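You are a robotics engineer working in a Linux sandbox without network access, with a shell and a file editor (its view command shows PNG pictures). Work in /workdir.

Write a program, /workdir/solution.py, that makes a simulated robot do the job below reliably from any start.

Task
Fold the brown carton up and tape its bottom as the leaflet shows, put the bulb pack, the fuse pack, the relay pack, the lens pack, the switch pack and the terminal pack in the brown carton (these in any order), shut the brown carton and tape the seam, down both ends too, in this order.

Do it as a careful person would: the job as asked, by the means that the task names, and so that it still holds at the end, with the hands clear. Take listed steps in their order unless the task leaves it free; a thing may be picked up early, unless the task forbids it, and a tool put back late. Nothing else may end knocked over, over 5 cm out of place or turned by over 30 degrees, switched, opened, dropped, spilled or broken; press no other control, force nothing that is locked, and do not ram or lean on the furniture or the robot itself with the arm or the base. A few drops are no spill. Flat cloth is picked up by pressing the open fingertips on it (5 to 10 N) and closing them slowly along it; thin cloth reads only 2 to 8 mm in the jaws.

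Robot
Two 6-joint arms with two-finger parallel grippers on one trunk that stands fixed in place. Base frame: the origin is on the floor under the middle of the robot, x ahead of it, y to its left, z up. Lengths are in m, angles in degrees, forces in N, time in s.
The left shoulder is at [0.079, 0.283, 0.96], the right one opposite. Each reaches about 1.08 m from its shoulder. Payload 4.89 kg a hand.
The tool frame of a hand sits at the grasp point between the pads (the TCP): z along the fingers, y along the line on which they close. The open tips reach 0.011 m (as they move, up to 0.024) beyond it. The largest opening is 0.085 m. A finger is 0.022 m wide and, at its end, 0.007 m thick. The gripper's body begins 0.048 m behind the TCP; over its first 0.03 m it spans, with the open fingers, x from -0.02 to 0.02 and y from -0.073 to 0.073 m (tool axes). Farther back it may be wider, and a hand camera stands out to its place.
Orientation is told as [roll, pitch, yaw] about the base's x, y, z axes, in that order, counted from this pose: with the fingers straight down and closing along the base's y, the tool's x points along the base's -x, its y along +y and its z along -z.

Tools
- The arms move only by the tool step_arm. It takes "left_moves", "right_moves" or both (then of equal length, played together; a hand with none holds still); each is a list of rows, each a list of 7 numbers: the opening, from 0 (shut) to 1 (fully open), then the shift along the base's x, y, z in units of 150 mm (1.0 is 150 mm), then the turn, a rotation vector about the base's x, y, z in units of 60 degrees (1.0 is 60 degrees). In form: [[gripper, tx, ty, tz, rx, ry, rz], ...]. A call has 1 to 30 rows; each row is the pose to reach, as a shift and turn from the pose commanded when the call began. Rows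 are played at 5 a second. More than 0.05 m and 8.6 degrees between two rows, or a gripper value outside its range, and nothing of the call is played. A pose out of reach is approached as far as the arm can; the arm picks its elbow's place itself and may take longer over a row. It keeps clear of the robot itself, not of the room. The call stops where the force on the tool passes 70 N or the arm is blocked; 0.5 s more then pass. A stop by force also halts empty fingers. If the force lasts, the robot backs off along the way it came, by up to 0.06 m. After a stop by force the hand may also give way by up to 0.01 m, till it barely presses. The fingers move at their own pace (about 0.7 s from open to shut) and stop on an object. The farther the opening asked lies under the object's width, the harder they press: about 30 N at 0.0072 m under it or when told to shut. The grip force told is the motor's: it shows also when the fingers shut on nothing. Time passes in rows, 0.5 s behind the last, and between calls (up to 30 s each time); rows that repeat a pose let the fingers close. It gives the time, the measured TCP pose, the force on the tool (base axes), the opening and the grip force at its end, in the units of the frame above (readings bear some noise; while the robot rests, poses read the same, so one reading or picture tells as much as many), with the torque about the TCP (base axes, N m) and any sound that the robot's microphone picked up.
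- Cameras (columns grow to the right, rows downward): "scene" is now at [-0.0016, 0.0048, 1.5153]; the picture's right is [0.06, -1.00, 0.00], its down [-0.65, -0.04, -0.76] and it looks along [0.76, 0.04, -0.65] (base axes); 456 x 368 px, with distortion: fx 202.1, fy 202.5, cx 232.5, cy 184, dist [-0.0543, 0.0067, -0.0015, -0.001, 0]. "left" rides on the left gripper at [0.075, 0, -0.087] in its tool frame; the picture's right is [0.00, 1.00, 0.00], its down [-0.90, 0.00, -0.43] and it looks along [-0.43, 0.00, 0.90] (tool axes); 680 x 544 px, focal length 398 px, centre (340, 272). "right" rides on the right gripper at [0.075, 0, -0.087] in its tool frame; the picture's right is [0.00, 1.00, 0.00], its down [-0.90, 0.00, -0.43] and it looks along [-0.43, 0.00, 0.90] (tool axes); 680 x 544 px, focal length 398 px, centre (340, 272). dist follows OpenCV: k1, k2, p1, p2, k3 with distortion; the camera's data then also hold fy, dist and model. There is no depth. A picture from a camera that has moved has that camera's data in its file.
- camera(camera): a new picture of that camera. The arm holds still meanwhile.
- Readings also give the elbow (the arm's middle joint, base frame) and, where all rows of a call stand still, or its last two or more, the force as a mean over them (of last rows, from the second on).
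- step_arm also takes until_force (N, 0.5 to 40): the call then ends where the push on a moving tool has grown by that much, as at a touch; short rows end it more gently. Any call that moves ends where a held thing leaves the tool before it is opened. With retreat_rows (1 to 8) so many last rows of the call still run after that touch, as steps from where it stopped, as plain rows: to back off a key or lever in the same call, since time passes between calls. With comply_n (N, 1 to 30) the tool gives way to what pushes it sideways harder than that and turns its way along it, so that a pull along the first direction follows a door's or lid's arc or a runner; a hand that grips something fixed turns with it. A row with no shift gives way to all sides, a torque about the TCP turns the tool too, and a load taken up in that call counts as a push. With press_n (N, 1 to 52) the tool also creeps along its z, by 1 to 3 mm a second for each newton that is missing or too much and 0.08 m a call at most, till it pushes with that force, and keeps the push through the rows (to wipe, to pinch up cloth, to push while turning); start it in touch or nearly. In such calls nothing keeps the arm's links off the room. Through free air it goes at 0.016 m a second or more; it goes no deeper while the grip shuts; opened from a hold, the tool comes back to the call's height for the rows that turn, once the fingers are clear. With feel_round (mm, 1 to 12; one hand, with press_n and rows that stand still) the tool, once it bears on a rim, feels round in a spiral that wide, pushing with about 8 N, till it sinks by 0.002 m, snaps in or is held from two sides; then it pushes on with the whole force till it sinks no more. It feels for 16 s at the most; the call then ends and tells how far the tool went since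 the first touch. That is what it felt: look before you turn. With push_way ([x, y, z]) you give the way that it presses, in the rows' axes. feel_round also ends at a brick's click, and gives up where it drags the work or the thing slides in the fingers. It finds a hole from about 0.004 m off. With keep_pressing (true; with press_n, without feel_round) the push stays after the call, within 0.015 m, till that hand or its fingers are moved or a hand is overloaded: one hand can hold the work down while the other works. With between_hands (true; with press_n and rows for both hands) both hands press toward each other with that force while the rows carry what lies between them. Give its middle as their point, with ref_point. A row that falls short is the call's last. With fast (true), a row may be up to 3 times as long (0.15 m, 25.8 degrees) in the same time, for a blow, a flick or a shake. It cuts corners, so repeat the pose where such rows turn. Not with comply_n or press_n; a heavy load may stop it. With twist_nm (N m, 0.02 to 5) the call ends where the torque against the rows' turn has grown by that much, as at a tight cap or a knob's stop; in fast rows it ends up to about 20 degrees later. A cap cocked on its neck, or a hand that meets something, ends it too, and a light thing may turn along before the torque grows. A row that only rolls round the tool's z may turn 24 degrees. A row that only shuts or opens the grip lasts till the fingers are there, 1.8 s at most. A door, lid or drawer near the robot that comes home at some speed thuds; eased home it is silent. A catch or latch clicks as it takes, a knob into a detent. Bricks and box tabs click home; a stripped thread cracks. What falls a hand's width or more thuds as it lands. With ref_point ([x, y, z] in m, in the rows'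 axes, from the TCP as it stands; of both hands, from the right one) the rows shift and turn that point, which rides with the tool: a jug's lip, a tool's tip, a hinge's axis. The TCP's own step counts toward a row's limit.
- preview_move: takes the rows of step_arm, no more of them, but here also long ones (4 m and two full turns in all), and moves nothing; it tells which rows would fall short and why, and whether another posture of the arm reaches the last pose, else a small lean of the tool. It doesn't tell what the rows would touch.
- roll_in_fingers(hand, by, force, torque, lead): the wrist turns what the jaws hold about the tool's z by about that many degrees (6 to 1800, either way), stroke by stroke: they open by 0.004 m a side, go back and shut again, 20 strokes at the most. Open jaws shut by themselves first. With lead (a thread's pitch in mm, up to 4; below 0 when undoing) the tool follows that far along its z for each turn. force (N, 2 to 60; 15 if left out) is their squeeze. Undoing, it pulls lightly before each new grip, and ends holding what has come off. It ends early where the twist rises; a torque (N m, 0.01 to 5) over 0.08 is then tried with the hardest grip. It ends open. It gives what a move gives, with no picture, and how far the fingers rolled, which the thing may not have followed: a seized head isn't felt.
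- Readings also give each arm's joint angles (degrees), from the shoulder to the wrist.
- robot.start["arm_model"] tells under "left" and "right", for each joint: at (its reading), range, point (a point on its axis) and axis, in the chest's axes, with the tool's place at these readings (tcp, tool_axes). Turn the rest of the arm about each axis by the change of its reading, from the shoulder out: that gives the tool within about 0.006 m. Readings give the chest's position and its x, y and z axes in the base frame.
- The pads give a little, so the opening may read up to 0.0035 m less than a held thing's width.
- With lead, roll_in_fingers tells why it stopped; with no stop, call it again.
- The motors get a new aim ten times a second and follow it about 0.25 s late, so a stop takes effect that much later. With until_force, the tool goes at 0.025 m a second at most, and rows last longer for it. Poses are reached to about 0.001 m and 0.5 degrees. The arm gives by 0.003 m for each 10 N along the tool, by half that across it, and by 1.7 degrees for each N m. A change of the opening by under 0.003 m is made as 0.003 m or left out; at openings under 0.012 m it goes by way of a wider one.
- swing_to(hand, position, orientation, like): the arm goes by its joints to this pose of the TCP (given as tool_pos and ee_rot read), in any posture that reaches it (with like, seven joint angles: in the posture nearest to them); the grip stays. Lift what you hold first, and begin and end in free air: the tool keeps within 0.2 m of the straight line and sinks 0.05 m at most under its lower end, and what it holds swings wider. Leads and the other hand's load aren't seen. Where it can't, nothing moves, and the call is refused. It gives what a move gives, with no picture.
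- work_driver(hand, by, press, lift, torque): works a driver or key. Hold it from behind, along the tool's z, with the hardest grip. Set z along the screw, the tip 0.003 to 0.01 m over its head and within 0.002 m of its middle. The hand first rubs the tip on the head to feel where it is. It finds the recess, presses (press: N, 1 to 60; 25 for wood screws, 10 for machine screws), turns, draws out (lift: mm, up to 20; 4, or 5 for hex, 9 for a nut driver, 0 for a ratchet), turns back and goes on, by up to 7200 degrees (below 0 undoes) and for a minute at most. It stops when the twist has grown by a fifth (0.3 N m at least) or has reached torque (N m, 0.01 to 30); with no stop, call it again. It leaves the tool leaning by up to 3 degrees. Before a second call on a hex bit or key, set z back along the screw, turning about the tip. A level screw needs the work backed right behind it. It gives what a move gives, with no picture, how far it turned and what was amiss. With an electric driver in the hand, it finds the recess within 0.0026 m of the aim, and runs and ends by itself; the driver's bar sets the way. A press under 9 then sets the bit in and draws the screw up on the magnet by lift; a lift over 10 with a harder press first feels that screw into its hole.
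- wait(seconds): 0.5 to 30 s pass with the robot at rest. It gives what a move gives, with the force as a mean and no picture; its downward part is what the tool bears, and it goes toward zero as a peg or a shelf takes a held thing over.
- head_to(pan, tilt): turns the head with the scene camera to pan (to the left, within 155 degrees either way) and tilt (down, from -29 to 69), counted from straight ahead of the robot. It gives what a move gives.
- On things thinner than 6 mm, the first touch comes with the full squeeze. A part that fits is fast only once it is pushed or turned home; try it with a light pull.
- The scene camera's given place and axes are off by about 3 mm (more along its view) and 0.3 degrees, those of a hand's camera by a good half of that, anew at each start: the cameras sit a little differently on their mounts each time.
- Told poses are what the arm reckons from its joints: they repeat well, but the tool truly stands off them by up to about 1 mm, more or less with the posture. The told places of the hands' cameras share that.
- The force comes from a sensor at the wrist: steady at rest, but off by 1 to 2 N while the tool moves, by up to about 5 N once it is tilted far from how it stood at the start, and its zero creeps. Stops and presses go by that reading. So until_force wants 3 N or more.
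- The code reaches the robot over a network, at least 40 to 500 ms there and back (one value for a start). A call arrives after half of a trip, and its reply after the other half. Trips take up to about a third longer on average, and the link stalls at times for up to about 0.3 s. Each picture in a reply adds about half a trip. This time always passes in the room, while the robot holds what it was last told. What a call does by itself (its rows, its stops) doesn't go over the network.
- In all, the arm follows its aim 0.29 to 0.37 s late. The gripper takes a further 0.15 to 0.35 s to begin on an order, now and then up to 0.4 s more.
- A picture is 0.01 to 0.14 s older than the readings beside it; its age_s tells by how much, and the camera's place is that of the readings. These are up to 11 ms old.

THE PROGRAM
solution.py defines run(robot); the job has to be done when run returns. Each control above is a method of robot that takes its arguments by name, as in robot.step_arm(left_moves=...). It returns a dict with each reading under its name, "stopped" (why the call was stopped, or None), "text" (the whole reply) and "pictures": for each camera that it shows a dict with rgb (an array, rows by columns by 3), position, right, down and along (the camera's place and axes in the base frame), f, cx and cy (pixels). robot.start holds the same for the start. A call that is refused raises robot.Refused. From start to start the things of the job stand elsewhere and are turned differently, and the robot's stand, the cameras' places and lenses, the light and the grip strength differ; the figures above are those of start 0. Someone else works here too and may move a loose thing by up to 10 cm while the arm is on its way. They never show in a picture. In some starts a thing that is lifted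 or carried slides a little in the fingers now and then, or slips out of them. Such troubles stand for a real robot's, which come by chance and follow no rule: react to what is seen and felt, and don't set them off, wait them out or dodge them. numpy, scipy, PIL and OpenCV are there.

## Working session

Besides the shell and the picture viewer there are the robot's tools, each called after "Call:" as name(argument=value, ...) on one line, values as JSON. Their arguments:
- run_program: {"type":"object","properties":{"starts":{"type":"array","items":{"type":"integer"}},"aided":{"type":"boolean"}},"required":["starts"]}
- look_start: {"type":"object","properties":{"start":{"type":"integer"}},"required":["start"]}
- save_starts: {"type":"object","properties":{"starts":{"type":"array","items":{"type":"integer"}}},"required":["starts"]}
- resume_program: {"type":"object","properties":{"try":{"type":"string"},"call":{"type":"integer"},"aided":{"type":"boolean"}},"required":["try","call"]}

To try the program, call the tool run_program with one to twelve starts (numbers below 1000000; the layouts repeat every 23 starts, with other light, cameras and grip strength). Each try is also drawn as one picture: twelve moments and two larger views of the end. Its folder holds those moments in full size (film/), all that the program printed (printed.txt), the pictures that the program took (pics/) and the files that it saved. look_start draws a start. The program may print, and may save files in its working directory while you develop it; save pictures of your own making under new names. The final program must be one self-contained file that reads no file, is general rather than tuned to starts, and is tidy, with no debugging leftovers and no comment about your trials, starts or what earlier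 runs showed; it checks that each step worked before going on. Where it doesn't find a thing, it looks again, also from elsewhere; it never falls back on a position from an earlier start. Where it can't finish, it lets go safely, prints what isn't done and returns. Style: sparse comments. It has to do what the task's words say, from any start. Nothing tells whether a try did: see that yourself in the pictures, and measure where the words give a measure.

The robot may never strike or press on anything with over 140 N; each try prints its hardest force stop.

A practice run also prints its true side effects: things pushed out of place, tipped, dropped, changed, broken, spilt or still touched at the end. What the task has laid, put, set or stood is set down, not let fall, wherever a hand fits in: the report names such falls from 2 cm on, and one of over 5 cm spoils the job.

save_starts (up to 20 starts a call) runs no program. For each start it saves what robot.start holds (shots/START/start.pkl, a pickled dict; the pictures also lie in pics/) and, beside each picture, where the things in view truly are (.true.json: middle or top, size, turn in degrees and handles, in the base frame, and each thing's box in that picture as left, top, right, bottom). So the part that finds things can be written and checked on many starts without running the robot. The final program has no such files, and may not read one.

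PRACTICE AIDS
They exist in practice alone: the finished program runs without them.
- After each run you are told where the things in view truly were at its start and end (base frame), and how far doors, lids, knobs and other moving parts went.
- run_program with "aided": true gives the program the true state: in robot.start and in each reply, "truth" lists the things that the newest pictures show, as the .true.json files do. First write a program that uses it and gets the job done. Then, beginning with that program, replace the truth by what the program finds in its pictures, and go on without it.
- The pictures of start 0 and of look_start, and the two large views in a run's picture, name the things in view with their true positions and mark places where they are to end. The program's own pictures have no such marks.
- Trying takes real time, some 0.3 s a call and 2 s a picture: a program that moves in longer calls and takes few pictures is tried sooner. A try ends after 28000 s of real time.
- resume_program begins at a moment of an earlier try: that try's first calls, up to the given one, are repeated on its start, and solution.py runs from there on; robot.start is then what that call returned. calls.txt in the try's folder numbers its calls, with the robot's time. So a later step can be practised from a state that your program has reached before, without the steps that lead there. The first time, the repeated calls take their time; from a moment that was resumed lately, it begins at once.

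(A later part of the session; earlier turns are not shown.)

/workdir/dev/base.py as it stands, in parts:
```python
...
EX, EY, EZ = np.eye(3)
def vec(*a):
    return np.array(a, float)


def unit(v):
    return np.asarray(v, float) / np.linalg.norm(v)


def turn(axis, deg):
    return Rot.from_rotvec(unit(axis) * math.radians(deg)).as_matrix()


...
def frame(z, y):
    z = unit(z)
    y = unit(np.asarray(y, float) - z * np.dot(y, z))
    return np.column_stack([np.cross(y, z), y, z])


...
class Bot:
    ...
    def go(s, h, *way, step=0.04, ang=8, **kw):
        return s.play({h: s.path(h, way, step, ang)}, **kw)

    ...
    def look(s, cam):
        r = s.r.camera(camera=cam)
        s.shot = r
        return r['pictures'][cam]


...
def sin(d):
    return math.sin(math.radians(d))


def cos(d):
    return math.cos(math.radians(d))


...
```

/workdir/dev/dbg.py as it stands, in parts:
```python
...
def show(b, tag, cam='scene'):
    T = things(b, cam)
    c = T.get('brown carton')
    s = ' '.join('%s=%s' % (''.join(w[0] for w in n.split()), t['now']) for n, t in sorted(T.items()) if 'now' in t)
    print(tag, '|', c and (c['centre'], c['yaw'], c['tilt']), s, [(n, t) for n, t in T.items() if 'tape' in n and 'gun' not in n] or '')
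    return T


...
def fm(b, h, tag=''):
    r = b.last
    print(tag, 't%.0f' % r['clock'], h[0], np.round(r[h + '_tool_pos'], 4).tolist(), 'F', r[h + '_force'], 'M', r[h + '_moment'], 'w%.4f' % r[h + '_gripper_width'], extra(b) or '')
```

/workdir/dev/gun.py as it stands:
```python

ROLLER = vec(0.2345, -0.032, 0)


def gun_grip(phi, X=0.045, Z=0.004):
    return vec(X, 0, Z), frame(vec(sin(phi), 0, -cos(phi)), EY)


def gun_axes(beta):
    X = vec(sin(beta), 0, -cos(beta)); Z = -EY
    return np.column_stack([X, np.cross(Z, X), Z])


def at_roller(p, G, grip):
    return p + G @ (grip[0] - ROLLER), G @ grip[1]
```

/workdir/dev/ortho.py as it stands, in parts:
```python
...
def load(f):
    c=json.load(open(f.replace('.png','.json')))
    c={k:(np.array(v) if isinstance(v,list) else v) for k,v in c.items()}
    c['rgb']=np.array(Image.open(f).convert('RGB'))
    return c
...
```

View /workdir/start0/pics/000_scene.png

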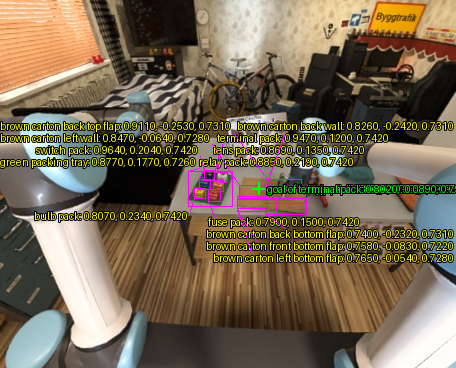

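```bash
cd /workdir; cat runs/026*/printed.txt | cut -c1-330; ls runs/026*; ls runs/026*/film
```

```text
[[ 0.78  0.62  0.01]
 [ 0.48 -0.6  -0.64]
 [-0.39  0.5  -0.77]]
side hold t187 r [0.8372, -0.1838, 1.0979] F [-1.8, -0.2, -7.7] M [0.31, -0.38, -0.12] w0.0221 
    L [-0.1, 0.2, 4.7]
    | ([0.732, -0.187, 0.844], -43.0, 90) bbf=90.3 btf=1.9 bw=91.8 fbf=90.3 ftf=1.5 lbf=90.0 ltf=-0.5 lw=88.2 rbf=90.0 rw=88.2 
top t193 r [0.7485, -0.0987, 1.0999] F [-1.5, -0.9, -1.7] M [0.29, -0.7, -0.04] w0.0221 ['heard: rip, rip, rip, rip']
    L [1.5, -0.9, 4.6]
    | ([0.732, -0.187, 0.844], -43.0, 90) bbf=90.3 btf=2.0 bw=91.8 fbf=90.3 ftf=1.5 lbf=90.0 ltf=-0.5 lw=88.2 rbf=90.0 rw=88.2 
top t198 r [0.652, -0.0057, 1.08] F [-1.8, -1.3, -2.3] M [-0.13, -1.02, 0.0] w0.0221 ['heard: rip, rip, rip, rip']
    L [1.0, -0.9, 4.3]
    | ([0.732, -0.187, 0.844], -43.0, 90) bbf=90.3 btf=2.0 bw=91.8 fbf=90.3 ftf=1.5 lbf=90.0 ltf=-0.5 lw=88.2 rbf=90.0 rw=88.2 
corner t204 r [0.6028, 0.0419, 1.0352] F [-2.0, -0.8, -8.7] M [0.3, -0.54, 0.05] w0.0221 
    L [0.8, -0.6, 4.6]
    | ([0.732, -0.187, 0.844], -43.0, 90) bbf=90.3 btf=2.0 bw=91.8 fbf=90.3 ftf=1.4 lbf=90.0 ltf=-0.5 lw=88.2 rbf=90.0 rw=88.2 
in t206 r [0.5986, 0.0463, 1.0217] F [-2.3, -0.9, -8.6] M [0.34, -0.44, 0.14] w0.0221 
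    L [0.9, -0.7, 4.7]
    | ([0.732, -0.187, 0.844], -43.0, 90) bbf=90.3 btf=2.0 bw=91.8 fbf=90.3 ftf=1.4 lbf=90.0 ltf=-0.5 lw=88.2 rbf=90.0 rw=88.2 
down t208 r [0.5918, 0.0533, 0.9886] F [-3.7, -0.2, -8.7] M [0.43, -0.37, 0.13] w0.0221 
    L [1.4, -1.0, 4.4]
    | ([0.733, -0.187, 0.844], -43.0, 90) bbf=90.3 btf=1.9 bw=91.8 fbf=90.3 ftf=1.4 lbf=90.0 ltf=-0.5 lw=88.2 rbf=90.0 rw=88.2 
down t210 r [0.5912, 0.0532, 0.9692] F [-3.0, -0.6, -8.7] M [0.38, -0.44, 0.13] w0.0221 
    L [1.2, -0.9, 4.4]
    | ([0.733, -0.187, 0.844], -43.0, 90) bbf=90.3 btf=1.9 bw=91.8 fbf=90.3 ftf=1.4 lbf=90.0 ltf=-0.5 lw=88.2 rbf=90.0 rw=88.2 
down t212 r [0.5914, 0.0531, 0.9487] F [-3.0, -0.6, -8.3] M [0.37, -0.42, 0.15] w0.0221 
    L [1.3, -1.1, 4.6]
    | ([0.733, -0.187, 0.844], -43.0, 90) bbf=90.3 btf=1.9 bw=91.8 fbf=90.3 ftf=1.4 lbf=90.0 ltf=-0.5 lw=88.2 rbf=90.0 rw=88.2 
away t214 r [0.5827, 0.0612, 0.9492] F [-2.3, -1.5, -8.8] M [0.3, -0.55, 0.19] w0.0221 
    L [1.6, -1.0, 4.8]
    | ([0.733, -0.187, 0.844], -43.0, 90) bbf=90.3 btf=1.9 bw=91.8 fbf=90.3 ftf=1.4 lbf=90.0 ltf=-0.5 lw=88.2 rbf=90.0 rw=88.2 
away t216 r [0.5543, 0.0894, 0.9492] F [-1.9, -1.1, -8.8] M [0.27, -0.55, 0.16] w0.0221 
    L [1.6, -1.1, 4.4]
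    | ([0.733, -0.187, 0.844], -43.0, 90) bbf=90.3 btf=1.9 bw=91.8 fbf=90.3 ftf=1.4 lbf=90.0 ltf=-0.5 lw=88.2 rbf=90.0 rw=88.2 
SHORT ['left hand out of reach, approached as far as the arm can: row 6 (row 6: the arm would meet the other arm; short by 0.008 m and 7.0 degrees)']
look t218 r [0.5541, 0.0896, 0.9493] F [-1.9, -1.2, -9.2] M [0.29, -0.6, 0.17] w0.0221 ['left hand out of reach, approached as far as the arm can: row 6 (row 6: the arm would meet the other arm; short by 0.008 m and 7.0 degrees)']
    L [1.1, -0.1, -0.8]
    | ([0.732, -0.187, 0.844], -43.0, 90) bbf=90.3 bw=91.8 fbf=90.3 ftf=1.4 lbf=90.0 ltf=-0.5 lw=88.2 rbf=90.0 rw=88.2 
calls.txt
film
film.png
pics
printed.txt
solution.py
00_182s.png
01_182s.png
02_193s.png
03_193s.png
04_193s.png
05_204s.png
06_204s.png
07_216s.png
08_216s.png
09_216s.png
10_218s.png
11_218s.png
```

```bash
cd /workdir/dev; cat > e25.py <<'EOF'

def run(robot):
    b = Bot(robot)
    b.grip['right'] = 0; b.grip['left'] = 0
    grip = gun_grip(41.3, 0.043, 0.002)
    C = vec(0.7855, -0.131, 0.8956)
    Y = turn(EZ, -44); e = Y @ EX; f = Y @ EY
    W = lambda s, dz, be: at_roller(C + e * s + EZ * dz, Y @ gun_axes(be), grip)
    def rep(tag, cam=None):
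        fm(b, 'right', tag); print('    L', b.last['left_force'])
        if cam:
            T = show(b, '   ', cam); g = T.get('red tape gun'); print('   ', g and (g['centre'], g['yaw'], g['tilt'], g.get('handles')))
    b.go('left', (b.cmd['left'][0] - EZ * 0.007,), step=0.004); rep('press', 'left')
    for s in (-0.119, -0.115, -0.111, -0.108):
        b.go('right', W(s, -0.012, 55), step=0.004); rep('in %.3f' % s)
    rep('', 'left')
    for dz in (-0.025, -0.04, -0.055, -0.07):
        b.go('right', W(-0.108, dz, 55), step=0.004); rep('down %.3f' % dz)
    rep('', 'left')
    b.go('right', W(-0.13, -0.07, 55), step=0.004); rep('away')
    b.go('right', W(-0.17, -0.07, 55), step=0.008); rep('away')
    b.go('right', W(-0.17, 0.1, 45), step=0.008); rep('away', 'scene')
    b.go('right', (b.cmd['right'][0] + vec(0.1, -0.45, 0.1),), step=0.02); rep('away', 'scene')
    z = unit(e * 0.8 - EZ * 0.6)
    RL = frame(z, np.cross(z, -EZ))
    b.go('left', (b.cmd['left'][0] + EZ * 0.06,), (C - e * 0.2 + EZ * 0.06, RL, 1), (C - e * 0.2 - EZ * 0.04, RL, 1)); rep('look', 'left')
EOF
./mk open1.py gun.py e25.py
```

```text
(no output)
```

Call:
resume_program(try="026_start0", call=133, aided=true)

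```text
start 0: the program ran to its end; ended at 237 s after 20 calls; force stops 0; side effects: post gun is still touched; picture: runs/027_start0/film.png
truly, at the start (base frame, m): brown carton middle [0.843, -0.094, 0.722], turned -97.0 degrees; bulb pack middle [0.807, 0.234, 0.742], turned -99.0 degrees; brown carton inside top [0.802, -0.089, 0.798], turned -97.0 degrees; fuse pack middle [0.79, 0.15, 0.742], turned -104.0 degrees; relay pack middle [0.885, 0.219, 0.742], turned -100.0 degrees; lens pack middle [0.869, 0.135, 0.742], turned -97.0 degrees; switch pack middle [0.964, 0.204, 0.742], turned -103.0 degrees; terminal pack middle [0.947, 0.12, 0.742], turned -101.0 degrees; brown carton back bottom flap middle [0.74, -0.232, 0.731], turned to 0.0 degrees (shut 90.0, open 0.0); brown carton right bottom flap middle [0.74, -0.263, 0.724], turned to -0.0 degrees (shut 90.0, open 0.0); brown carton front bottom flap middle [0.758, -0.083, 0.722], turned to 0.0 degrees (shut 90.0, open 0.0); brown carton left bottom flap middle [0.765, -0.054, 0.728], turned to 0.0 degrees (shut 90.0, open 0.0); brown carton back wall middle [0.826, -0.242, 0.731], turned to 178.0 degrees (shut 90.0, open 0.0); green packing tray middle [0.877, 0.177, 0.726], turned -101.0 degrees; brown carton left wall middle [0.847, -0.064, 0.728], turned to 2.0 degrees (shut 90.0, open 0.0); brown carton back top flap middle [0.911, -0.253, 0.731], turned to 0.0 degrees (shut 90.0, open 0.0)
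truly, at the end (base frame, m): brown carton middle [0.734, -0.188, 0.844], turned -43.0 degrees; brown carton inside top [0.786, -0.131, 0.886], turned -43.0 degrees; relay pack middle [0.885, 0.219, 0.742], turned -100.0 degrees; lens pack middle [0.869, 0.135, 0.742], turned -97.0 degrees; switch pack middle [0.964, 0.204, 0.742], turned -103.0 degrees; terminal pack middle [0.947, 0.12, 0.742], turned -101.0 degrees; red tape gun middle [0.717, -0.418, 1.229], turned -45.0 degrees; brown carton left wall middle [0.709, -0.06, 0.844], turned to 88.2 degrees (shut 90.0, open 0.0); brown carton left top flap middle [0.709, -0.06, 0.762], turned to -0.5 degrees (shut 90.0, open 0.0); brown carton left bottom flap middle [0.737, -0.087, 0.888], turned to 89.9 degrees (shut 90.0, open 0.0); brown carton front bottom flap middle [0.76, -0.16, 0.892], turned to 90.2 degrees (shut 90.0, open 0.0); brown carton back bottom flap middle [0.816, -0.106, 0.892], turned to 90.2 degrees (shut 90.0, open 0.0); brown carton back wall middle [0.841, -0.078, 0.844], turned to 91.8 degrees (shut 90.0, open 0.0); brown carton front top flap middle [0.734, -0.187, 0.758], turned to 1.3 degrees (shut 90.0, open 0.0); brown carton back top flap middle [0.84, -0.079, 0.758], turned to 2.1 degrees (shut 90.0, open 0.0); brown carton right bottom flap middle [0.839, -0.179, 0.888], turned to 89.9 degrees (shut 90.0, open 0.0)
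truly, parts that move: brown carton back bottom flap turns from 90 (shut) to 0 (open) degrees: 0 at the start, 0 to 90.3 on the way, 90.2 at the end; brown carton right bottom flap turns from 90 (shut) to 0 (open) degrees: -0 at the start, -0 to 90 on the way, 89.9 at the end; brown carton front bottom flap turns from 90 (shut) to 0 (open) degrees: 0 at the start, 0 to 90.3 on the way, 90.2 at the end; brown carton left bottom flap turns from 90 (shut) to 0 (open) degrees: 0 at the start, 0 to 90 on the way, 89.9 at the end; brown carton back wall turns from 90 (shut) to 0 (open) degrees: 178 at the start, 91.8 to 178 on the way, 91.8 at the end; brown carton left wall turns from 90 (shut) to 0 (open) degrees: 2 at the start, 2 to 88.2 on the way, 88.2 at the end; brown carton back top flap turns from 90 (shut) to 0 (open) degrees: 0 at the start, 0 to 2.5 on the way, 2.1 at the end; brown carton left top flap turns from 90 (shut) to 0 (open) degrees: -0.5 at the start, -0.5 to -0.5 on the way, -0.5 at the end
0.8, -8.2] M [0.52, -0.26, 0.1] w0.0221 
    L [-1.0, 0.8, 16.2]
in -0.111 t209 r [0.6025, 0.0425, 1.0197] F [-6.0, 2.5, -8.3] M [0.78, -0.03, 0.07] w0.0221 ['heard: rip']
    L [0.5, -0.1, 15.6]
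in -0.108 t210 r [0.6038, 0.0402, 1.0202] F [-6.3, 3.6, -8.4] M [0.9, -0.01, 0.08] w0.0224 
    L [2.1, -1.8, 15.4]
 t210 r [0.6038, 0.0402, 1.0202] F [-6.3, 3.6, -8.4] M [0.9, -0.01, 0.08] w0.0224 
    L [2.1, -1.8, 15.4]
    | ([0.734, -0.188, 0.844], -43.0, 90) bbf=90.3 btf=2.4 bw=91.8 fbf=90.3 ftf=1.3 lbf=90.0 ltf=-0.5 lw=88.2 rbf=90.0 rw=88.2 
    ([0.643, 0.007, 1.003], -44.0, 90, [[0.582, 0.066, 1.046]])
down -0.025 t212 r [0.6043, 0.0408, 1.0069] F [-6.8, 3.3, -8.3] M [0.87, -0.02, 0.05] w0.0224 ['heard: rip']
    L [1.8, -1.7, 15.3]
down -0.040 t213 r [0.6048, 0.0403, 0.9924] F [-6.5, 3.7, -7.8] M [0.84, 0.05, 0.01] w0.0224 ['heard: rip']
    L [1.8, -1.4, 15.5]
down -0.055 t215 r [0.6049, 0.0407, 0.977] F [-6.0, 2.9, -8.1] M [0.78, -0.05, 0.06] w0.0224 
    L [1.7, -1.5, 15.8]
down -0.070 t217 r [0.6044, 0.0401, 0.9619] F [-6.3, 3.0, -8.1] M [0.79, -0.08, 0.07] w0.0224 
    L [1.9, -1.5, 15.6]
 t217 r [0.6044, 0.0401, 0.9619] F [-6.3, 3.0, -8.1] M [0.79, -0.08, 0.07] w0.0224 
    L [1.9, -1.5, 15.6]
    | ([0.734, -0.188, 0.844], -43.0, 90) bbf=90.3 btf=2.4 bw=91.8 fbf=90.3 ftf=1.3 lbf=90.0 ltf=-0.5 lw=88.2 rbf=90.0 rw=88.2 
    ([0.643, 0.006, 0.944], -45.0, 90, [[0.583, 0.066, 0.988]])
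away t219 r [0.5905, 0.0543, 0.9619] F [-1.9, -1.2, -8.8] M [0.32, -0.54, 0.13] w0.0224 
    L [1.6, -1.1, 15.7]
away t221 r [0.5615, 0.0824, 0.9619] F [-2.2, -1.2, -8.7] M [0.3, -0.55, 0.11] w0.0224 
    L [1.7, -1.4, 15.6]
away t226 r [0.5804, 0.064, 1.1539] F [-2.1, -1.0, -8.9] M [0.33, -0.56, 0.08] w0.0221 ['heard: snap']
    L [1.4, -1.0, 15.8]
    | ([0.734, -0.188, 0.844], -43.0, 90) bbf=90.3 btf=2.4 bw=91.8 fbf=90.2 lbf=90.0 lw=88.2 rbf=90.0 rw=88.2 
    ([0.617, 0.032, 1.129], -45.0, 90, [[0.562, 0.087, 1.184]])
away t232 r [0.68, -0.3858, 1.254] F [-2.1, -0.7, -8.8] M [0.3, -0.54, 0.04] w0.0221 
    L [1.0, -0.4, 15.9]
    | ([0.734, -0.188, 0.844], -43.0, 90) bbf=90.2 bw=91.8 fbf=90.2 lbf=89.9 lw=88.2 rbf=89.9 rw=88.2 
    ([0.717, -0.417, 1.229], -45.0, 90, [[0.661, -0.363, 1.284]])
look t236 r [0.6804, -0.3857, 1.2538] F [-2.1, -0.8, -8.9] M [0.31, -0.57, 0.06] w0.0221 
    L [2.0, 0.7, 0.1]
    | ([0.734, -0.188, 0.844], -43.0, 90) bbf=90.2 bw=91.8 fbf=90.2 ftf=1.3 lbf=89.9 ltf=-0.5 lw=88.2 
    ([0.717, -0.418, 1.229], -45.0, 90, [[0.662, -0.363, 1.284]])
```

```bash
cd /workdir; head -12 runs/027*/printed.txt | cut -c1-250; ls runs/027*/pics
```

```text
press t205 r [0.6027, 0.0421, 1.0355] F [-2.2, -0.8, -8.7] M [0.3, -0.55, 0.07] w0.0221 
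    L [-1.5, 1.1, 15.9]
    | ([0.733, -0.186, 0.844], -43.0, 90) bbf=90.3 btf=2.2 bw=91.8 fbf=90.3 ftf=1.4 lbf=90.0 ltf=-0.5 lw=88.2 rbf=90.0 rw=88.2 
    ([0.641, 0.009, 1.016], -44.0, 90, [[0.581, 0.067, 1.062]])
in -0.119 t207 r [0.5982, 0.0465, 1.0198] F [-2.2, -1.1, -8.7] M [0.28, -0.53, 0.13] w0.0221 
    L [-1.2, 0.9, 16.0]
in -0.115 t208 r [0.6003, 0.0446, 1.0201] F [-3.8, 0.8, -8.2] M [0.52, -0.26, 0.1] w0.0221 
    L [-1.0, 0.8, 16.2]
in -0.111 t209 r [0.6025, 0.0425, 1.0197] F [-6.0, 2.5, -8.3] M [0.78, -0.03, 0.07] w0.0221 ['heard: rip']
    L [0.5, -0.1, 15.6]
in -0.108 t210 r [0.6038, 0.0402, 1.0202] F [-6.3, 3.6, -8.4] M [0.9, -0.01, 0.08] w0.0224 
    L [2.1, -1.8, 15.4]
172_left.json
172_left.png
174_left.json
174_left.png
179_left.json
179_left.png
185_left.json
185_left.png
190_scene.json
190_scene.png
192_scene.json
192_scene.png
194_left.json
194_left.png
```

View /workdir/runs/027_start0/film.png

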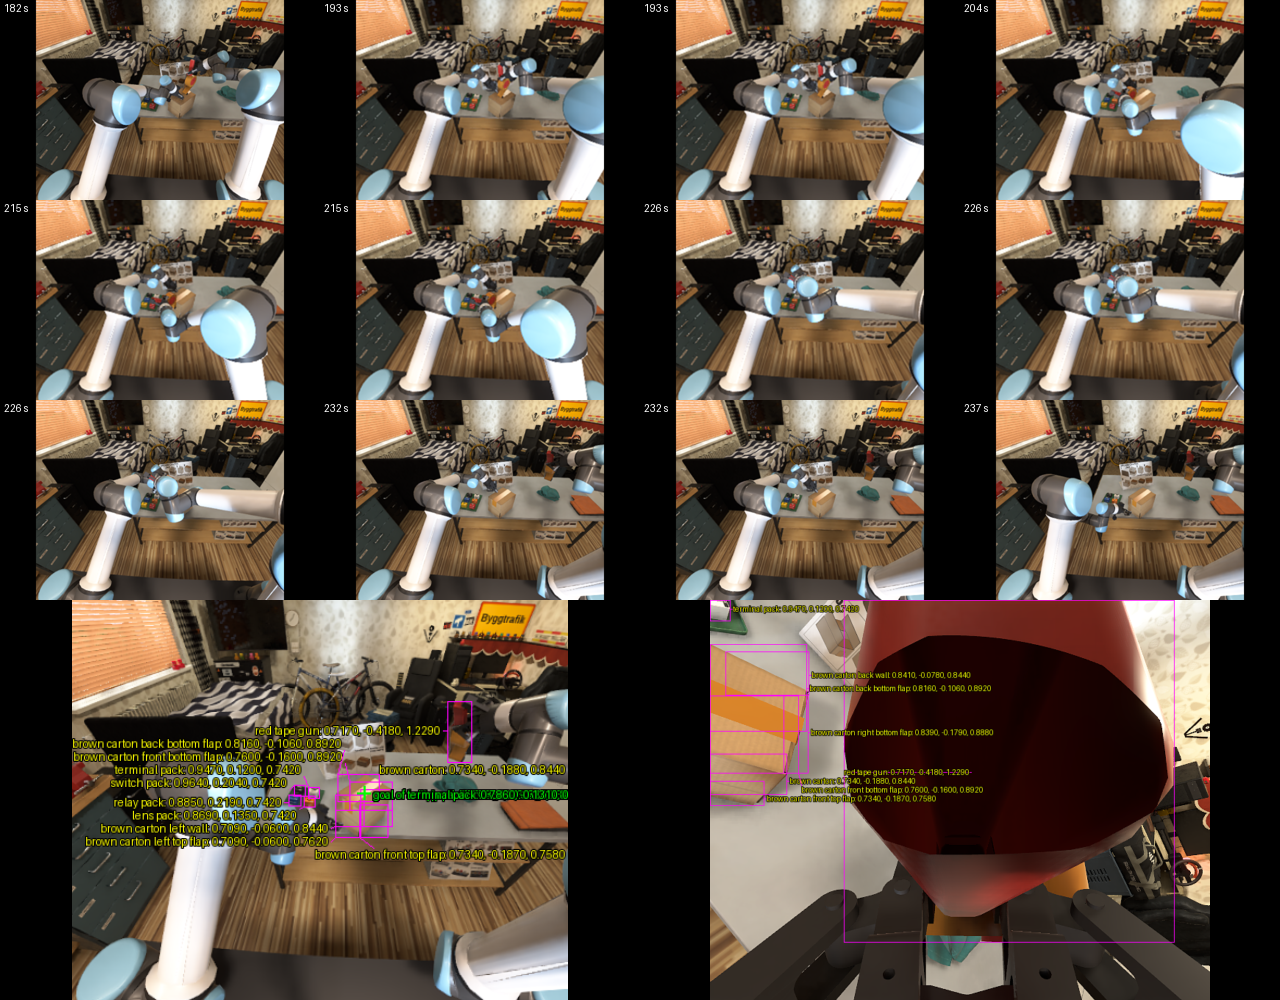

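View /workdir/runs/027_start0/pics/194_left.png

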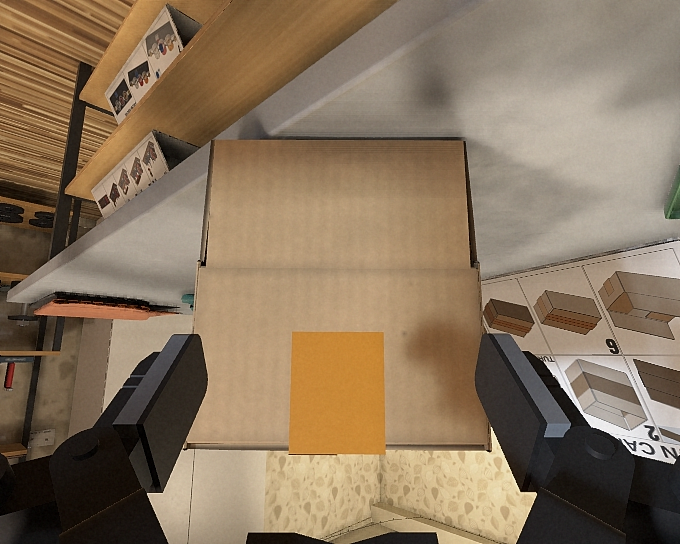

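```bash
cd /workdir; ls start0 start0/pics; ls shots/0/pics; ls runs/00[3-9]*/pics | head -80; python3 - <<'EOF'
import json
print(json.dumps(json.load(open('/workdir/shots/0/pics/000_scene.true.json')),indent=0)[:200])
EOF
```

```text
start0:
pics

start0/pics:
000_left.json
000_left.png
000_right.json
000_right.png
000_scene.json
000_scene.png
000_left.json
000_left.png
000_left.true.json
000_right.json
000_right.png
000_right.true.json
000_scene.json
000_scene.png
000_scene.true.json
runs/003_start0/pics:
000_left.json
000_left.png
000_right.json
000_right.png
000_scene.json
000_scene.png
003_right.json
003_right.png
005_right.json
005_right.png
008_right.json
008_right.png
011_right.json
011_right.png

runs/004_start0/pics:
000_left.json
000_left.png
000_right.json
000_right.png
000_scene.json
000_scene.png
002_right.json
002_right.png
004_right.json
004_right.png
007_right.json
007_right.png
009_right.json
009_right.png
011_right.json
011_right.png
014_right.json
014_right.png
016_right.json
016_right.png
018_right.json
018_right.png
021_right.json
021_right.png
023_right.json
023_right.png
026_right.json
026_right.png
028_right.json
028_right.png
031_right.json
031_right.png
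034_right.json
034_right.png

runs/005_start0/pics:
000_left.json
000_left.png
000_right.json
000_right.png
000_scene.json
000_scene.png
008_left.json
008_left.png
009_right.json
009_right.png
013_right.json
013_right.png
015_right.json
015_right.png
017_right.json
017_right.png
019_right.json
019_right.png
022_right.json
022_right.png
024_right.json
024_right.png
026_right.json
026_right.png
029_right.json
029_right.png
031_right.json
{
"time_s": 0.0,
"things": [
{
"name": "brown carton",
"centre": [
0.843,
-0.094,
0.722
],
"size": [
0.21,
0.096,
0.004
],
"yaw": -97.0,
"tilt": 0,
"foot_top_z": [
0.72,
0.723
]
},
{
"name": "bulb pac
```

```bash
cd /workdir/dev; tail -24 ../runs/027*/calls.txt; cat > e26.py <<'EOF'

def run(robot):
    b = Bot(robot)
    b.grip['right'] = 0; b.grip['left'] = 0
    grip = gun_grip(41.3, 0.043, 0.002)
    C = vec(0.7855, -0.131, 0.8956)
    Y = turn(EZ, -44); e = Y @ EX; f = Y @ EY
    W = lambda s, dz, be: at_roller(C + e * s + EZ * dz, Y @ gun_axes(be), grip)
    def rep(tag, cam=None):
        fm(b, 'right', tag)
    for s in (-0.13, -0.15, -0.17, -0.18, -0.19, -0.2, -0.21, -0.22, -0.24):
        b.go('right', W(s, -0.07, 55), step=0.008); rep('away %.3f' % s)
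    for dz in (-0.04, -0.01, 0.02, 0.05, 0.08):
        b.go('right', W(-0.24, dz, 55), step=0.008); rep('up %.3f' % dz)
EOF
./mk open1.py gun.py e26.py
```

```text
130 198.2 s step_arm
131 198.3 s camera
132 203.8 s step_arm
133 203.9 s camera
134 205.1 s step_arm
135 205.2 s camera
136 207.1 s step_arm
137 208.1 s step_arm
138 209.1 s step_arm
139 210.1 s step_arm
140 210.2 s camera
141 211.9 s step_arm
142 213.4 s step_arm
143 215.0 s step_arm
144 216.6 s step_arm
145 216.7 s camera
146 218.8 s step_arm
147 220.6 s step_arm
148 226.4 s step_arm
149 226.5 s camera
150 232.1 s step_arm
151 232.2 s camera
152 236.5 s step_arm
153 236.6 s camera
```

Call:
resume_program(try="027_start0", call=145, aided=false)

```text
start 0: the program ran to its end; ended at 234 s after 14 calls; force stops 0; side effects: post carton back bottom is still touched; post gun is still touched; picture: runs/028_start0/film.png
truly, at the start (base frame, m): brown carton middle [0.843, -0.094, 0.722], turned -97.0 degrees; bulb pack middle [0.807, 0.234, 0.742], turned -99.0 degrees; brown carton inside top [0.802, -0.089, 0.798], turned -97.0 degrees; fuse pack middle [0.79, 0.15, 0.742], turned -104.0 degrees; relay pack middle [0.885, 0.219, 0.742], turned -100.0 degrees; lens pack middle [0.869, 0.135, 0.742], turned -97.0 degrees; switch pack middle [0.964, 0.204, 0.742], turned -103.0 degrees; terminal pack middle [0.947, 0.12, 0.742], turned -101.0 degrees; brown carton back bottom flap middle [0.74, -0.232, 0.731], turned to 0.0 degrees (shut 90.0, open 0.0); brown carton right bottom flap middle [0.74, -0.263, 0.724], turned to -0.0 degrees (shut 90.0, open 0.0); brown carton front bottom flap middle [0.758, -0.083, 0.722], turned to 0.0 degrees (shut 90.0, open 0.0);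 brown carton left bottom flap middle [0.765, -0.054, 0.728], turned to 0.0 degrees (shut 90.0, open 0.0); brown carton back wall middle [0.826, -0.242, 0.731], turned to 178.0 degrees (shut 90.0, open 0.0); green packing tray middle [0.877, 0.177, 0.726], turned -101.0 degrees; brown carton left wall middle [0.847, -0.064, 0.728], turned to 2.0 degrees (shut 90.0, open 0.0); brown carton back top flap middle [0.911, -0.253, 0.731], turned to 0.0 degrees (shut 90.0, open 0.0)
truly, at the end (base frame, m): brown carton middle [0.734, -0.188, 0.844], turned -43.0 degrees; bulb pack middle [0.807, 0.234, 0.742], turned -99.0 degrees; brown carton inside top [0.786, -0.132, 0.886], turned -43.0 degrees; relay pack middle [0.885, 0.219, 0.742], turned -100.0 degrees; switch pack middle [0.964, 0.204, 0.742], turned -103.0 degrees; brown carton back bottom flap middle [0.816, -0.106, 0.892], turned to 90.2 degrees (shut 90.0, open 0.0); brown carton back wall middle [0.842, -0.078, 0.844], turned to 91.8 degrees (shut 90.0, open 0.0); red tape gun middle [0.552, 0.095, 0.994], turned -45.0 degrees; brown carton left bottom flap middle [0.737, -0.087, 0.888], turned to 89.9 degrees (shut 90.0, open 0.0); brown carton front bottom flap middle [0.76, -0.16, 0.892], turned to 90.2 degrees (shut 90.0, open 0.0); brown carton left wall middle [0.71, -0.061, 0.844], turned to 88.2 degrees (shut 90.0, open 0.0); brown carton right wall middle [0.867, -0.206, 0.844], turned to 88.2 degrees (shut 90.0, open 0.0); brown carton back top flap middle [0.841, -0.08, 0.758], turned to 2.4 degrees (shut 90.0, open 0.0); brown carton left top flap middle [0.71, -0.06, 0.762], turned to -0.5 degrees (shut 90.0, open 0.0); brown carton front top flap middle [0.735, -0.188, 0.758], turned to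 1.2 degrees (shut 90.0, open 0.0); green packing tray middle [0.877, 0.177, 0.726], turned -101.0 degrees
truly, parts that move: brown carton back bottom flap turns from 90 (shut) to 0 (open) degrees: 0 at the start, 0 to 90.3 on the way, 90.2 at the end; brown carton right bottom flap turns from 90 (shut) to 0 (open) degrees: -0 at the start, -0 to -0 on the way, -0 at the end; brown carton front bottom flap turns from 90 (shut) to 0 (open) degrees: 0 at the start, 0 to 90.3 on the way, 90.2 at the end; brown carton left bottom flap turns from 90 (shut) to 0 (open) degrees: 0 at the start, 0 to 90 on the way, 89.9 at the end; brown carton back wall turns from 90 (shut) to 0 (open) degrees: 178 at the start, 91.8 to 178 on the way, 91.8 at the end; brown carton left wall turns from 90 (shut) to 0 (open) degrees: 2 at the start, 2 to 88.2 on the way, 88.2 at the end; brown carton back top flap turns from 90 (shut) to 0 (open) degrees: 0 at the start, 0 to 2.4 on the way, 2.4 at the end; brown carton right wall turns from 90 (shut) to 0 (open) degrees: 88.2 at the start, 88.2 to 88.2 on the way, 88.2 at the end
8 r [0.5927, 0.0527, 0.962] F [-2.1, -1.0, -9.0] M [0.29, -0.56, 0.12] w0.0224 
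away -0.150 t220 r [0.5787, 0.0671, 0.9618] F [-1.9, -1.2, -9.0] M [0.3, -0.57, 0.15] w0.0224 
away -0.170 t221 r [0.564, 0.0807, 0.9618] F [-2.0, -1.6, -8.5] M [0.31, -0.52, 0.18] w0.0221 
away -0.180 t222 r [0.5569, 0.0877, 0.961] F [-1.9, -1.0, -9.1] M [0.28, -0.54, 0.13] w0.0221 
away -0.190 t223 r [0.5498, 0.0947, 0.9615] F [-2.1, -1.4, -8.6] M [0.32, -0.54, 0.19] w0.0221 
away -0.200 t224 r [0.5423, 0.1012, 0.9613] F [-1.6, -1.2, -8.9] M [0.3, -0.56, 0.16] w0.0221 
away -0.210 t226 r [0.5353, 0.1091, 0.9613] F [-2.1, -1.1, -8.9] M [0.3, -0.58, 0.13] w0.0221 ['heard: snap']
away -0.220 t227 r [0.5283, 0.1149, 0.961] F [-1.9, -1.3, -8.9] M [0.3, -0.55, 0.16] w0.0221 
away -0.240 t228 r [0.5137, 0.1293, 0.9615] F [-1.7, -1.6, -9.1] M [0.31, -0.57, 0.19] w0.0221 
up -0.040 t230 r [0.5133, 0.1295, 0.9917] F [-2.5, -1.0, -9.0] M [0.31, -0.61, 0.12] w0.0221 
SHORT ['right hand out of reach, approached as far as the arm can: row 3 (row 3: the arm would meet the other arm; short by 0.005 m and 0.0 degrees)']
up -0.010 t231 r [0.5129, 0.1297, 1.0092] F [-2.6, -1.1, -8.8] M [0.28, -0.56, 0.11] w0.0221 ['right hand out of reach, approached as far as the arm can: row 3 (row 3: the arm would meet the other arm; short by 0.005 m and 0.0 degrees)']
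SHORT ['right hand out of reach, approached as far as the arm can: row 1 (row 1: the arm would meet the other arm; short by 0.007 m and 0.0 degrees)']
up 0.020 t232 r [0.5129, 0.1297, 1.0091] F [-2.3, -1.3, -9.2] M [0.31, -0.6, 0.14] w0.0221 ['right hand out of reach, approached as far as the arm can: row 1 (row 1: the arm would meet the other arm; short by 0.007 m and 0.0 degrees)']
SHORT ['right hand out of reach, approached as far as the arm can: row 1 (row 1: the arm would meet the other arm; short by 0.007 m and 0.0 degrees)']
up 0.050 t233 r [0.5129, 0.1296, 1.0091] F [-2.1, -1.2, -9.0] M [0.29, -0.56, 0.12] w0.0221 ['right hand out of reach, approached as far as the arm can: row 1 (row 1: the arm would meet the other arm; short by 0.007 m and 0.0 degrees)']
SHORT ['right hand out of reach, approached as far as the arm can: row 1 (row 1: the arm would meet the other arm; short by 0.008 m and 0.0 degrees)']
up 0.080 t234 r [0.5129, 0.1297, 1.0091] F [-2.6, -1.2, -9.0] M [0.3, -0.6, 0.11] w0.0221 ['right hand out of reach, approached as far as the arm can: row 1 (row 1: the arm would meet the other arm; short by 0.008 m and 0.0 degrees)']
```

```bash
cd /workdir/dev; cat > e27.py <<'EOF'

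def run(robot):
    b = Bot(robot)
    b.grip['right'] = 0; b.grip['left'] = 0
    grip = gun_grip(41.3, 0.043, 0.002)
    C = vec(0.7855, -0.131, 0.8956)
    Y = turn(EZ, -44); e = Y @ EX; f = Y @ EY
    W = lambda s, dz, be: at_roller(C + e * s + EZ * dz, Y @ gun_axes(be), grip)
    def rep(tag, cam=None):
        fm(b, 'right', tag)
    for be in (65, 75, 85, 65, 50, 45, 40, 35, 30, 25):
        b.go('right', W(-0.113, -0.07, be), step=0.008, until_force=12); rep('tilt %d' % be)
    b.look('left')
    for s in (-0.13, -0.15, -0.17, -0.19, -0.21):
        b.go('right', W(s, -0.07, 25), step=0.008); rep('away %.3f' % s)
EOF
./mk open1.py gun.py e27.py; ls ../runs/01[0-3]*/pics | grep png | head -60
```

```text
000_left.png
000_right.png
000_scene.png
007_right.png
013_right.png
016_right.png
020_right.png
022_right.png
025_right.png
027_right.png
030_scene.png
000_left.png
000_right.png
000_scene.png
007_right.png
013_right.png
016_right.png
020_right.png
022_right.png
025_right.png
029_right.png
031_right.png
033_right.png
040_scene.png
045_scene.png
051_scene.png
053_scene.png
034_right.png
000_left.png
000_right.png
000_scene.png
006_right.png
010_left.png
013_left.png
015_left.png
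017_left.png
020_left.png
022_left.png
```

Call:
resume_program(try="027_start0", call=145, aided=false)

```text
start 0: the program ran to its end; ended at 244 s after 16 calls; force stops 0; side effects: post carton back bottom is still touched; post gun is still touched; picture: runs/029_start0/film.png
truly, at the start (base frame, m): brown carton middle [0.843, -0.094, 0.722], turned -97.0 degrees; bulb pack middle [0.807, 0.234, 0.742], turned -99.0 degrees; brown carton inside top [0.802, -0.089, 0.798], turned -97.0 degrees; fuse pack middle [0.79, 0.15, 0.742], turned -104.0 degrees; relay pack middle [0.885, 0.219, 0.742], turned -100.0 degrees; lens pack middle [0.869, 0.135, 0.742], turned -97.0 degrees; switch pack middle [0.964, 0.204, 0.742], turned -103.0 degrees; terminal pack middle [0.947, 0.12, 0.742], turned -101.0 degrees; brown carton back bottom flap middle [0.74, -0.232, 0.731], turned to 0.0 degrees (shut 90.0, open 0.0); brown carton right bottom flap middle [0.74, -0.263, 0.724], turned to -0.0 degrees (shut 90.0, open 0.0); brown carton front bottom flap middle [0.758, -0.083, 0.722], turned to 0.0 degrees (shut 90.0, open 0.0); brown carton left bottom flap middle [0.765, -0.054, 0.728], turned to 0.0 degrees (shut 90.0, open 0.0); brown carton back wall middle [0.826, -0.242, 0.731], turned to 178.0 degrees (shut 90.0, open 0.0); green packing tray middle [0.877, 0.177, 0.726], turned -101.0 degrees; brown carton left wall middle [0.847, -0.064, 0.728], turned to 2.0 degrees (shut 90.0, open 0.0); brown carton back top flap middle [0.911, -0.253, 0.731], turned to 0.0 degrees (shut 90.0, open 0.0)
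truly, at the end (base frame, m): brown carton middle [0.748, -0.199, 0.844], turned -39.0 degrees; bulb pack middle [0.807, 0.234, 0.742], turned -99.0 degrees; brown carton inside top [0.796, -0.139, 0.886], turned -39.0 degrees; fuse pack middle [0.79, 0.15, 0.742], turned -104.0 degrees; relay pack middle [0.885, 0.219, 0.742], turned -100.0 degrees; lens pack middle [0.869, 0.135, 0.742], turned -97.0 degrees; switch pack middle [0.964, 0.204, 0.742], turned -103.0 degrees; terminal pack middle [0.947, 0.12, 0.742], turned -101.0 degrees; brown carton back bottom flap middle [0.824, -0.112, 0.892], turned to 90.2 degrees (shut 90.0, open 0.0); brown carton back wall middle [0.848, -0.082, 0.844], turned to 91.7 degrees (shut 90.0, open 0.0); red tape gun middle [0.627, 0.025, 0.975], turned -44.0 degrees; brown carton left bottom flap middle [0.744, -0.098, 0.888], turned to 89.9 degrees (shut 90.0, open 0.0); brown carton front bottom flap middle [0.772, -0.169, 0.892], turned to 90.2 degrees (shut 90.0, open 0.0); brown carton left wall middle [0.715, -0.073, 0.844], turned to 88.3 degrees (shut 90.0, open 0.0); brown carton back top flap middle [0.847, -0.083, 0.758], turned to 1.4 degrees (shut 90.0, open 0.0); brown carton right wall middle [0.881, -0.208, 0.844], turned to 88.3 degrees (shut 90.0, open 0.0)
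truly, parts that move: brown carton back bottom flap turns from 90 (shut) to 0 (open) degrees: 0 at the start, 0 to 90.3 on the way, 90.2 at the end; brown carton right bottom flap turns from 90 (shut) to 0 (open) degrees: -0 at the start, -0 to -0 on the way, -0 at the end; brown carton front bottom flap turns from 90 (shut) to 0 (open) degrees: 0 at the start, 0 to 90.3 on the way, 90.2 at the end; brown carton left bottom flap turns from 90 (shut) to 0 (open) degrees: 0 at the start, 0 to 90 on the way, 89.9 at the end; brown carton back wall turns from 90 (shut) to 0 (open) degrees: 178 at the start, 91.7 to 178 on the way, 91.7 at the end; brown carton left wall turns from 90 (shut) to 0 (open) degrees: 2 at the start, 2 to 88.3 on the way, 88.3 at the end; brown carton back top flap turns from 90 (shut) to 0 (open) degrees: 0 at the start, 0 to 2.4 on the way, 1.4 at the end; brown carton right wall turns from 90 (shut) to 0 (open) degrees: 88.2 at the start, 88.2 to 88.3 on the way, 88.3 at the end
tilt 65 t219 r [0.5882, 0.0576, 0.9361] F [-5.5, 1.9, -8.7] M [0.75, -0.01, 0.32] w0.0227 
tilt 75 t221 r [0.5754, 0.0693, 0.9058] F [-6.3, 3.7, -8.4] M [0.73, -0.08, 0.54] w0.0230 
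tilt 85 t223 r [0.5671, 0.0773, 0.8738] F [-6.9, 3.8, -7.8] M [0.48, -0.14, 0.47] w0.0230 
tilt 65 t227 r [0.5889, 0.0566, 0.9355] F [-4.0, 0.8, -9.4] M [0.52, -0.29, 0.18] w0.0227 
tilt 50 t230 r [0.6136, 0.0327, 0.9734] F [-3.7, 0.3, -9.0] M [0.56, -0.35, 0.11] w0.0227 
tilt 45 t231 r [0.623, 0.0235, 0.9832] F [-4.8, 1.3, -9.2] M [0.68, -0.23, 0.08] w0.0227 
tilt 40 t232 r [0.6304, 0.0159, 0.9952] F [-10.7, 6.1, -4.6] M [0.77, -0.16, 0.16] w0.0224 
tilt 35 t234 r [0.6393, 0.0068, 1.0052] F [-15.0, 9.3, -0.4] M [1.06, 0.14, 0.29] w0.0224 
tilt 30 t235 r [0.6497, -0.0034, 1.0142] F [-16.8, 10.5, 2.9] M [1.22, 0.23, 0.25] w0.0227 
tilt 25 t237 r [0.6608, -0.0141, 1.0217] F [-17.7, 10.5, 8.3] M [1.23, 0.22, 0.26] w0.0227 
away -0.130 t238 r [0.655, -0.0072, 1.0145] F [-4.3, 1.0, -5.6] M [0.49, -0.46, 0.1] w0.0224 
away -0.150 t240 r [0.6413, 0.0067, 1.0127] F [-1.9, -0.9, -8.8] M [0.4, -0.53, 0.03] w0.0221 
away -0.170 t241 r [0.6266, 0.0203, 1.0122] F [-1.9, -0.8, -8.6] M [0.37, -0.5, 0.02] w0.0221 
away -0.190 t243 r [0.6118, 0.0343, 1.0125] F [-2.1, -0.8, -8.7] M [0.37, -0.51, 0.01] w0.0221 
away -0.210 t244 r [0.5979, 0.0486, 1.0128] F [-1.6, -0.5, -8.7] M [0.37, -0.51, -0.02] w0.0221 ['heard: snap']
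```

```bash
cd /workdir; cat > dev/lay.py <<'EOF'
import json, glob, numpy as np, math
def layout(n):
    T={}
    for c in ('scene','left','right'):
        for t in json.load(open(f'/workdir/shots/{n}/pics/000_{c}.true.json'))['things']: T[t['name']]=t
    return T
if __name__=='__main__':
  for n in range(20):
    T=layout(n)
    c=T['brown carton']; tr=T.get('green packing tray'); g=T.get('red tape gun')
    P=np.array([t['centre'][:2] for k,t in T.items() if k.endswith('pack')])
    rl=np.sort(np.hypot(P[:,0]-.06,P[:,1]-.42))
    y=math.radians(tr['yaw']); s=tr['size']
    K=np.array([[tr['centre'][0]+a*s[0]/2*math.cos(y)-b*s[1]/2*math.sin(y),tr['centre'][1]+a*s[0]/2*math.sin(y)+b*s[1]/2*math.cos(y)] for a in(-1,1) for b in(-1,1)])
    print(n,'cart',c['centre'][:2],c['yaw'],'tray',tr['centre'][:2],tr['yaw'],'xmin%.2f ymin%.2f'%(K[:,0].min(),K[:,1].min()),'gun',g and (g['handles'][0][:2],g['yaw']),'rl',rl.round(2).tolist())
  print(set(k for n in range(20) for k in layout(n)))
EOF
python3 dev/lay.py; python3 dev/mont.py /tmp/m.png 5 1 $(for i in 0 1 2 3 4 5 6 7 8 9 10 11 12 13 14 15 16 17 18 19; do echo shots/$i/pics/000_scene.png; done); cat dev/ortho.py dev/mont.py
```

```text
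0 cart [0.843, -0.094] -97.0 tray [0.877, 0.177] -101.0 xmin0.73 ymin0.06 gun None rl [0.77, 0.78, 0.85, 0.86, 0.93, 0.94]
import json,sys,numpy as np,cv2
from PIL import Image
def load(f):
    c=json.load(open(f.replace('.png','.json')))
    c={k:(np.array(v) if isinstance(v,list) else v) for k,v in c.items()}
    c['rgb']=np.array(Image.open(f).convert('RGB'))
    return c
def proj(c,P):
    d=np.asarray(P)-c['position']; z=d@c['along']; x=(d@c['right'])/z; y=(d@c['down'])/z
    if 'dist' in c:
        k1,k2,p1,p2,k3=c['dist']; r=x*x+y*y; g=1+r*(k1+r*(k2+r*k3))
        x,y=x*g+2*p1*x*y+p2*(r+2*x*x),y*g+p1*(r+2*y*y)+2*p2*x*y
    return np.stack([c['cx']+c['f']*x,c['cy']+c.get('fy',c['f'])*y],-1)
def ray(c,u,v):
    d=c['along']+c['right']*(u-c['cx'])/c['f']+c['down']*(v-c['cy'])/c['f']
    return d/np.linalg.norm(d)
def tri(obs):
    A=np.zeros((3,3));b=np.zeros(3)
    for c,u,v in obs:
        d=ray(c,u,v);M=np.eye(3)-np.outer(d,d);A+=M;b+=M@c['position']
    return np.linalg.solve(A,b)
def ortho(c,x0,x1,y0,y1,z,res,grid=0.01):
    X,Y=np.meshgrid(np.arange(x0,x1,res),np.arange(y0,y1,res),indexing='ij')
    uv=proj(c,np.stack([X,Y,np.full_like(X,z)],-1)).astype(np.float32)
    im=cv2.remap(c['rgb'],uv[...,0],uv[...,1],cv2.INTER_CUBIC)
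    if grid:
        o=im.copy()
        for x in np.arange(np.ceil(x0/grid)*grid,x1,grid):
            i=int(round((x-x0)/res)); cv2.line(o,(0,i),(im.shape[1],i),(0,255,255),1); cv2.putText(im,'%.2f'%x,(0,i),0,0.4,(255,255,255),1)
        for y in np.arange(np.ceil(y0/grid)*grid,y1,grid):
            i=int(round((y-y0)/res)); cv2.line(o,(i,0),(i,im.shape[0]),(0,255,255),1); cv2.putText(im,'%.2f'%y,(i-18,12+12*(int(round(y/grid))%2)),0,0.4,(255,255,255),1)
        im=cv2.addWeighted(im,0.8,o,0.2,0)
    return im
import sys,glob
from PIL import Image, ImageDraw
# mont.py out cols scale files...
out,cols,sc=sys.argv[1],int(sys.argv[2]),float(sys.argv[3])
fs=sys.argv[4:]
ims=[Image.open(f).convert('RGB') for f in fs]
w=int(680*sc);h=int(544*sc)
rows=(len(ims)+cols-1)//cols
M=Image.new('RGB',(w*cols,h*rows))
for i,(im,f) in enumerate(zip(ims,fs)):
    k=min(w/im.width,h/im.height)
    im=im.resize((int(im.width*k),int(im.height*k)),Image.LANCZOS)
    ImageDraw.Draw(im).text((3,3),'/'.join(f.split('/')[-3:]).replace('/pics',''),fill=(255,255,0))
    M.paste(im,((i%cols)*w,(i//cols)*h))
M.save(out)Traceback (most recent call last):
  File "/workdir/dev/lay.py", line 13, in <module>
    y=math.radians(tr['yaw']); s=tr['size']
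                   ~~^^^^^^^
TypeError: 'NoneType' object is not subscriptable
```

```bash
cd /workdir; python3 - <<'EOF'
import re
s=open('dev/lay.py').read()
s=s.replace("    rl=np","    if tr is None: tr=dict(centre=P.mean(0).round(3).tolist(),yaw=T['bulb pack']['yaw'],size=[0.19,0.26])\n    rl=np")
open('dev/lay.py','w').write(s)
EOF
python3 dev/lay.py; python3 - <<'EOF'
from PIL import Image
M=Image.new('RGB',(5*300,4*170))
for i in range(20):
    im=Image.open(f'/workdir/shots/{i}/pics/000_scene.png').crop((130,100,430,270))
    M.paste(im,((i%5)*300,(i//5)*170))
M.save('/tmp/m.png')
EOF
```

```text
0 cart [0.843, -0.094] -97.0 tray [0.877, 0.177] -101.0 xmin0.73 ymin0.06 gun None rl [0.77, 0.78, 0.85, 0.86, 0.93, 0.94]
1 cart [0.765, -0.181] -111.0 tray [0.766, 0.094] -82.0 xmin0.62 ymin-0.02 gun None rl [0.69, 0.74, 0.76, 0.8, 0.83, 0.87]
2 cart [0.855, -0.265] -90.0 tray [0.862, 0.012] 93.0 xmin0.73 ymin-0.09 gun None rl [0.81, 0.85, 0.88, 0.92, 0.95, 0.99]Traceback (most recent call last):
  File "/workdir/dev/lay.py", line 10, in <module>
    c=T['brown carton']; tr=T.get('green packing tray'); g=T.get('red tape gun')
      ~^^^^^^^^^^^^^^^^
KeyError: 'brown carton'
```

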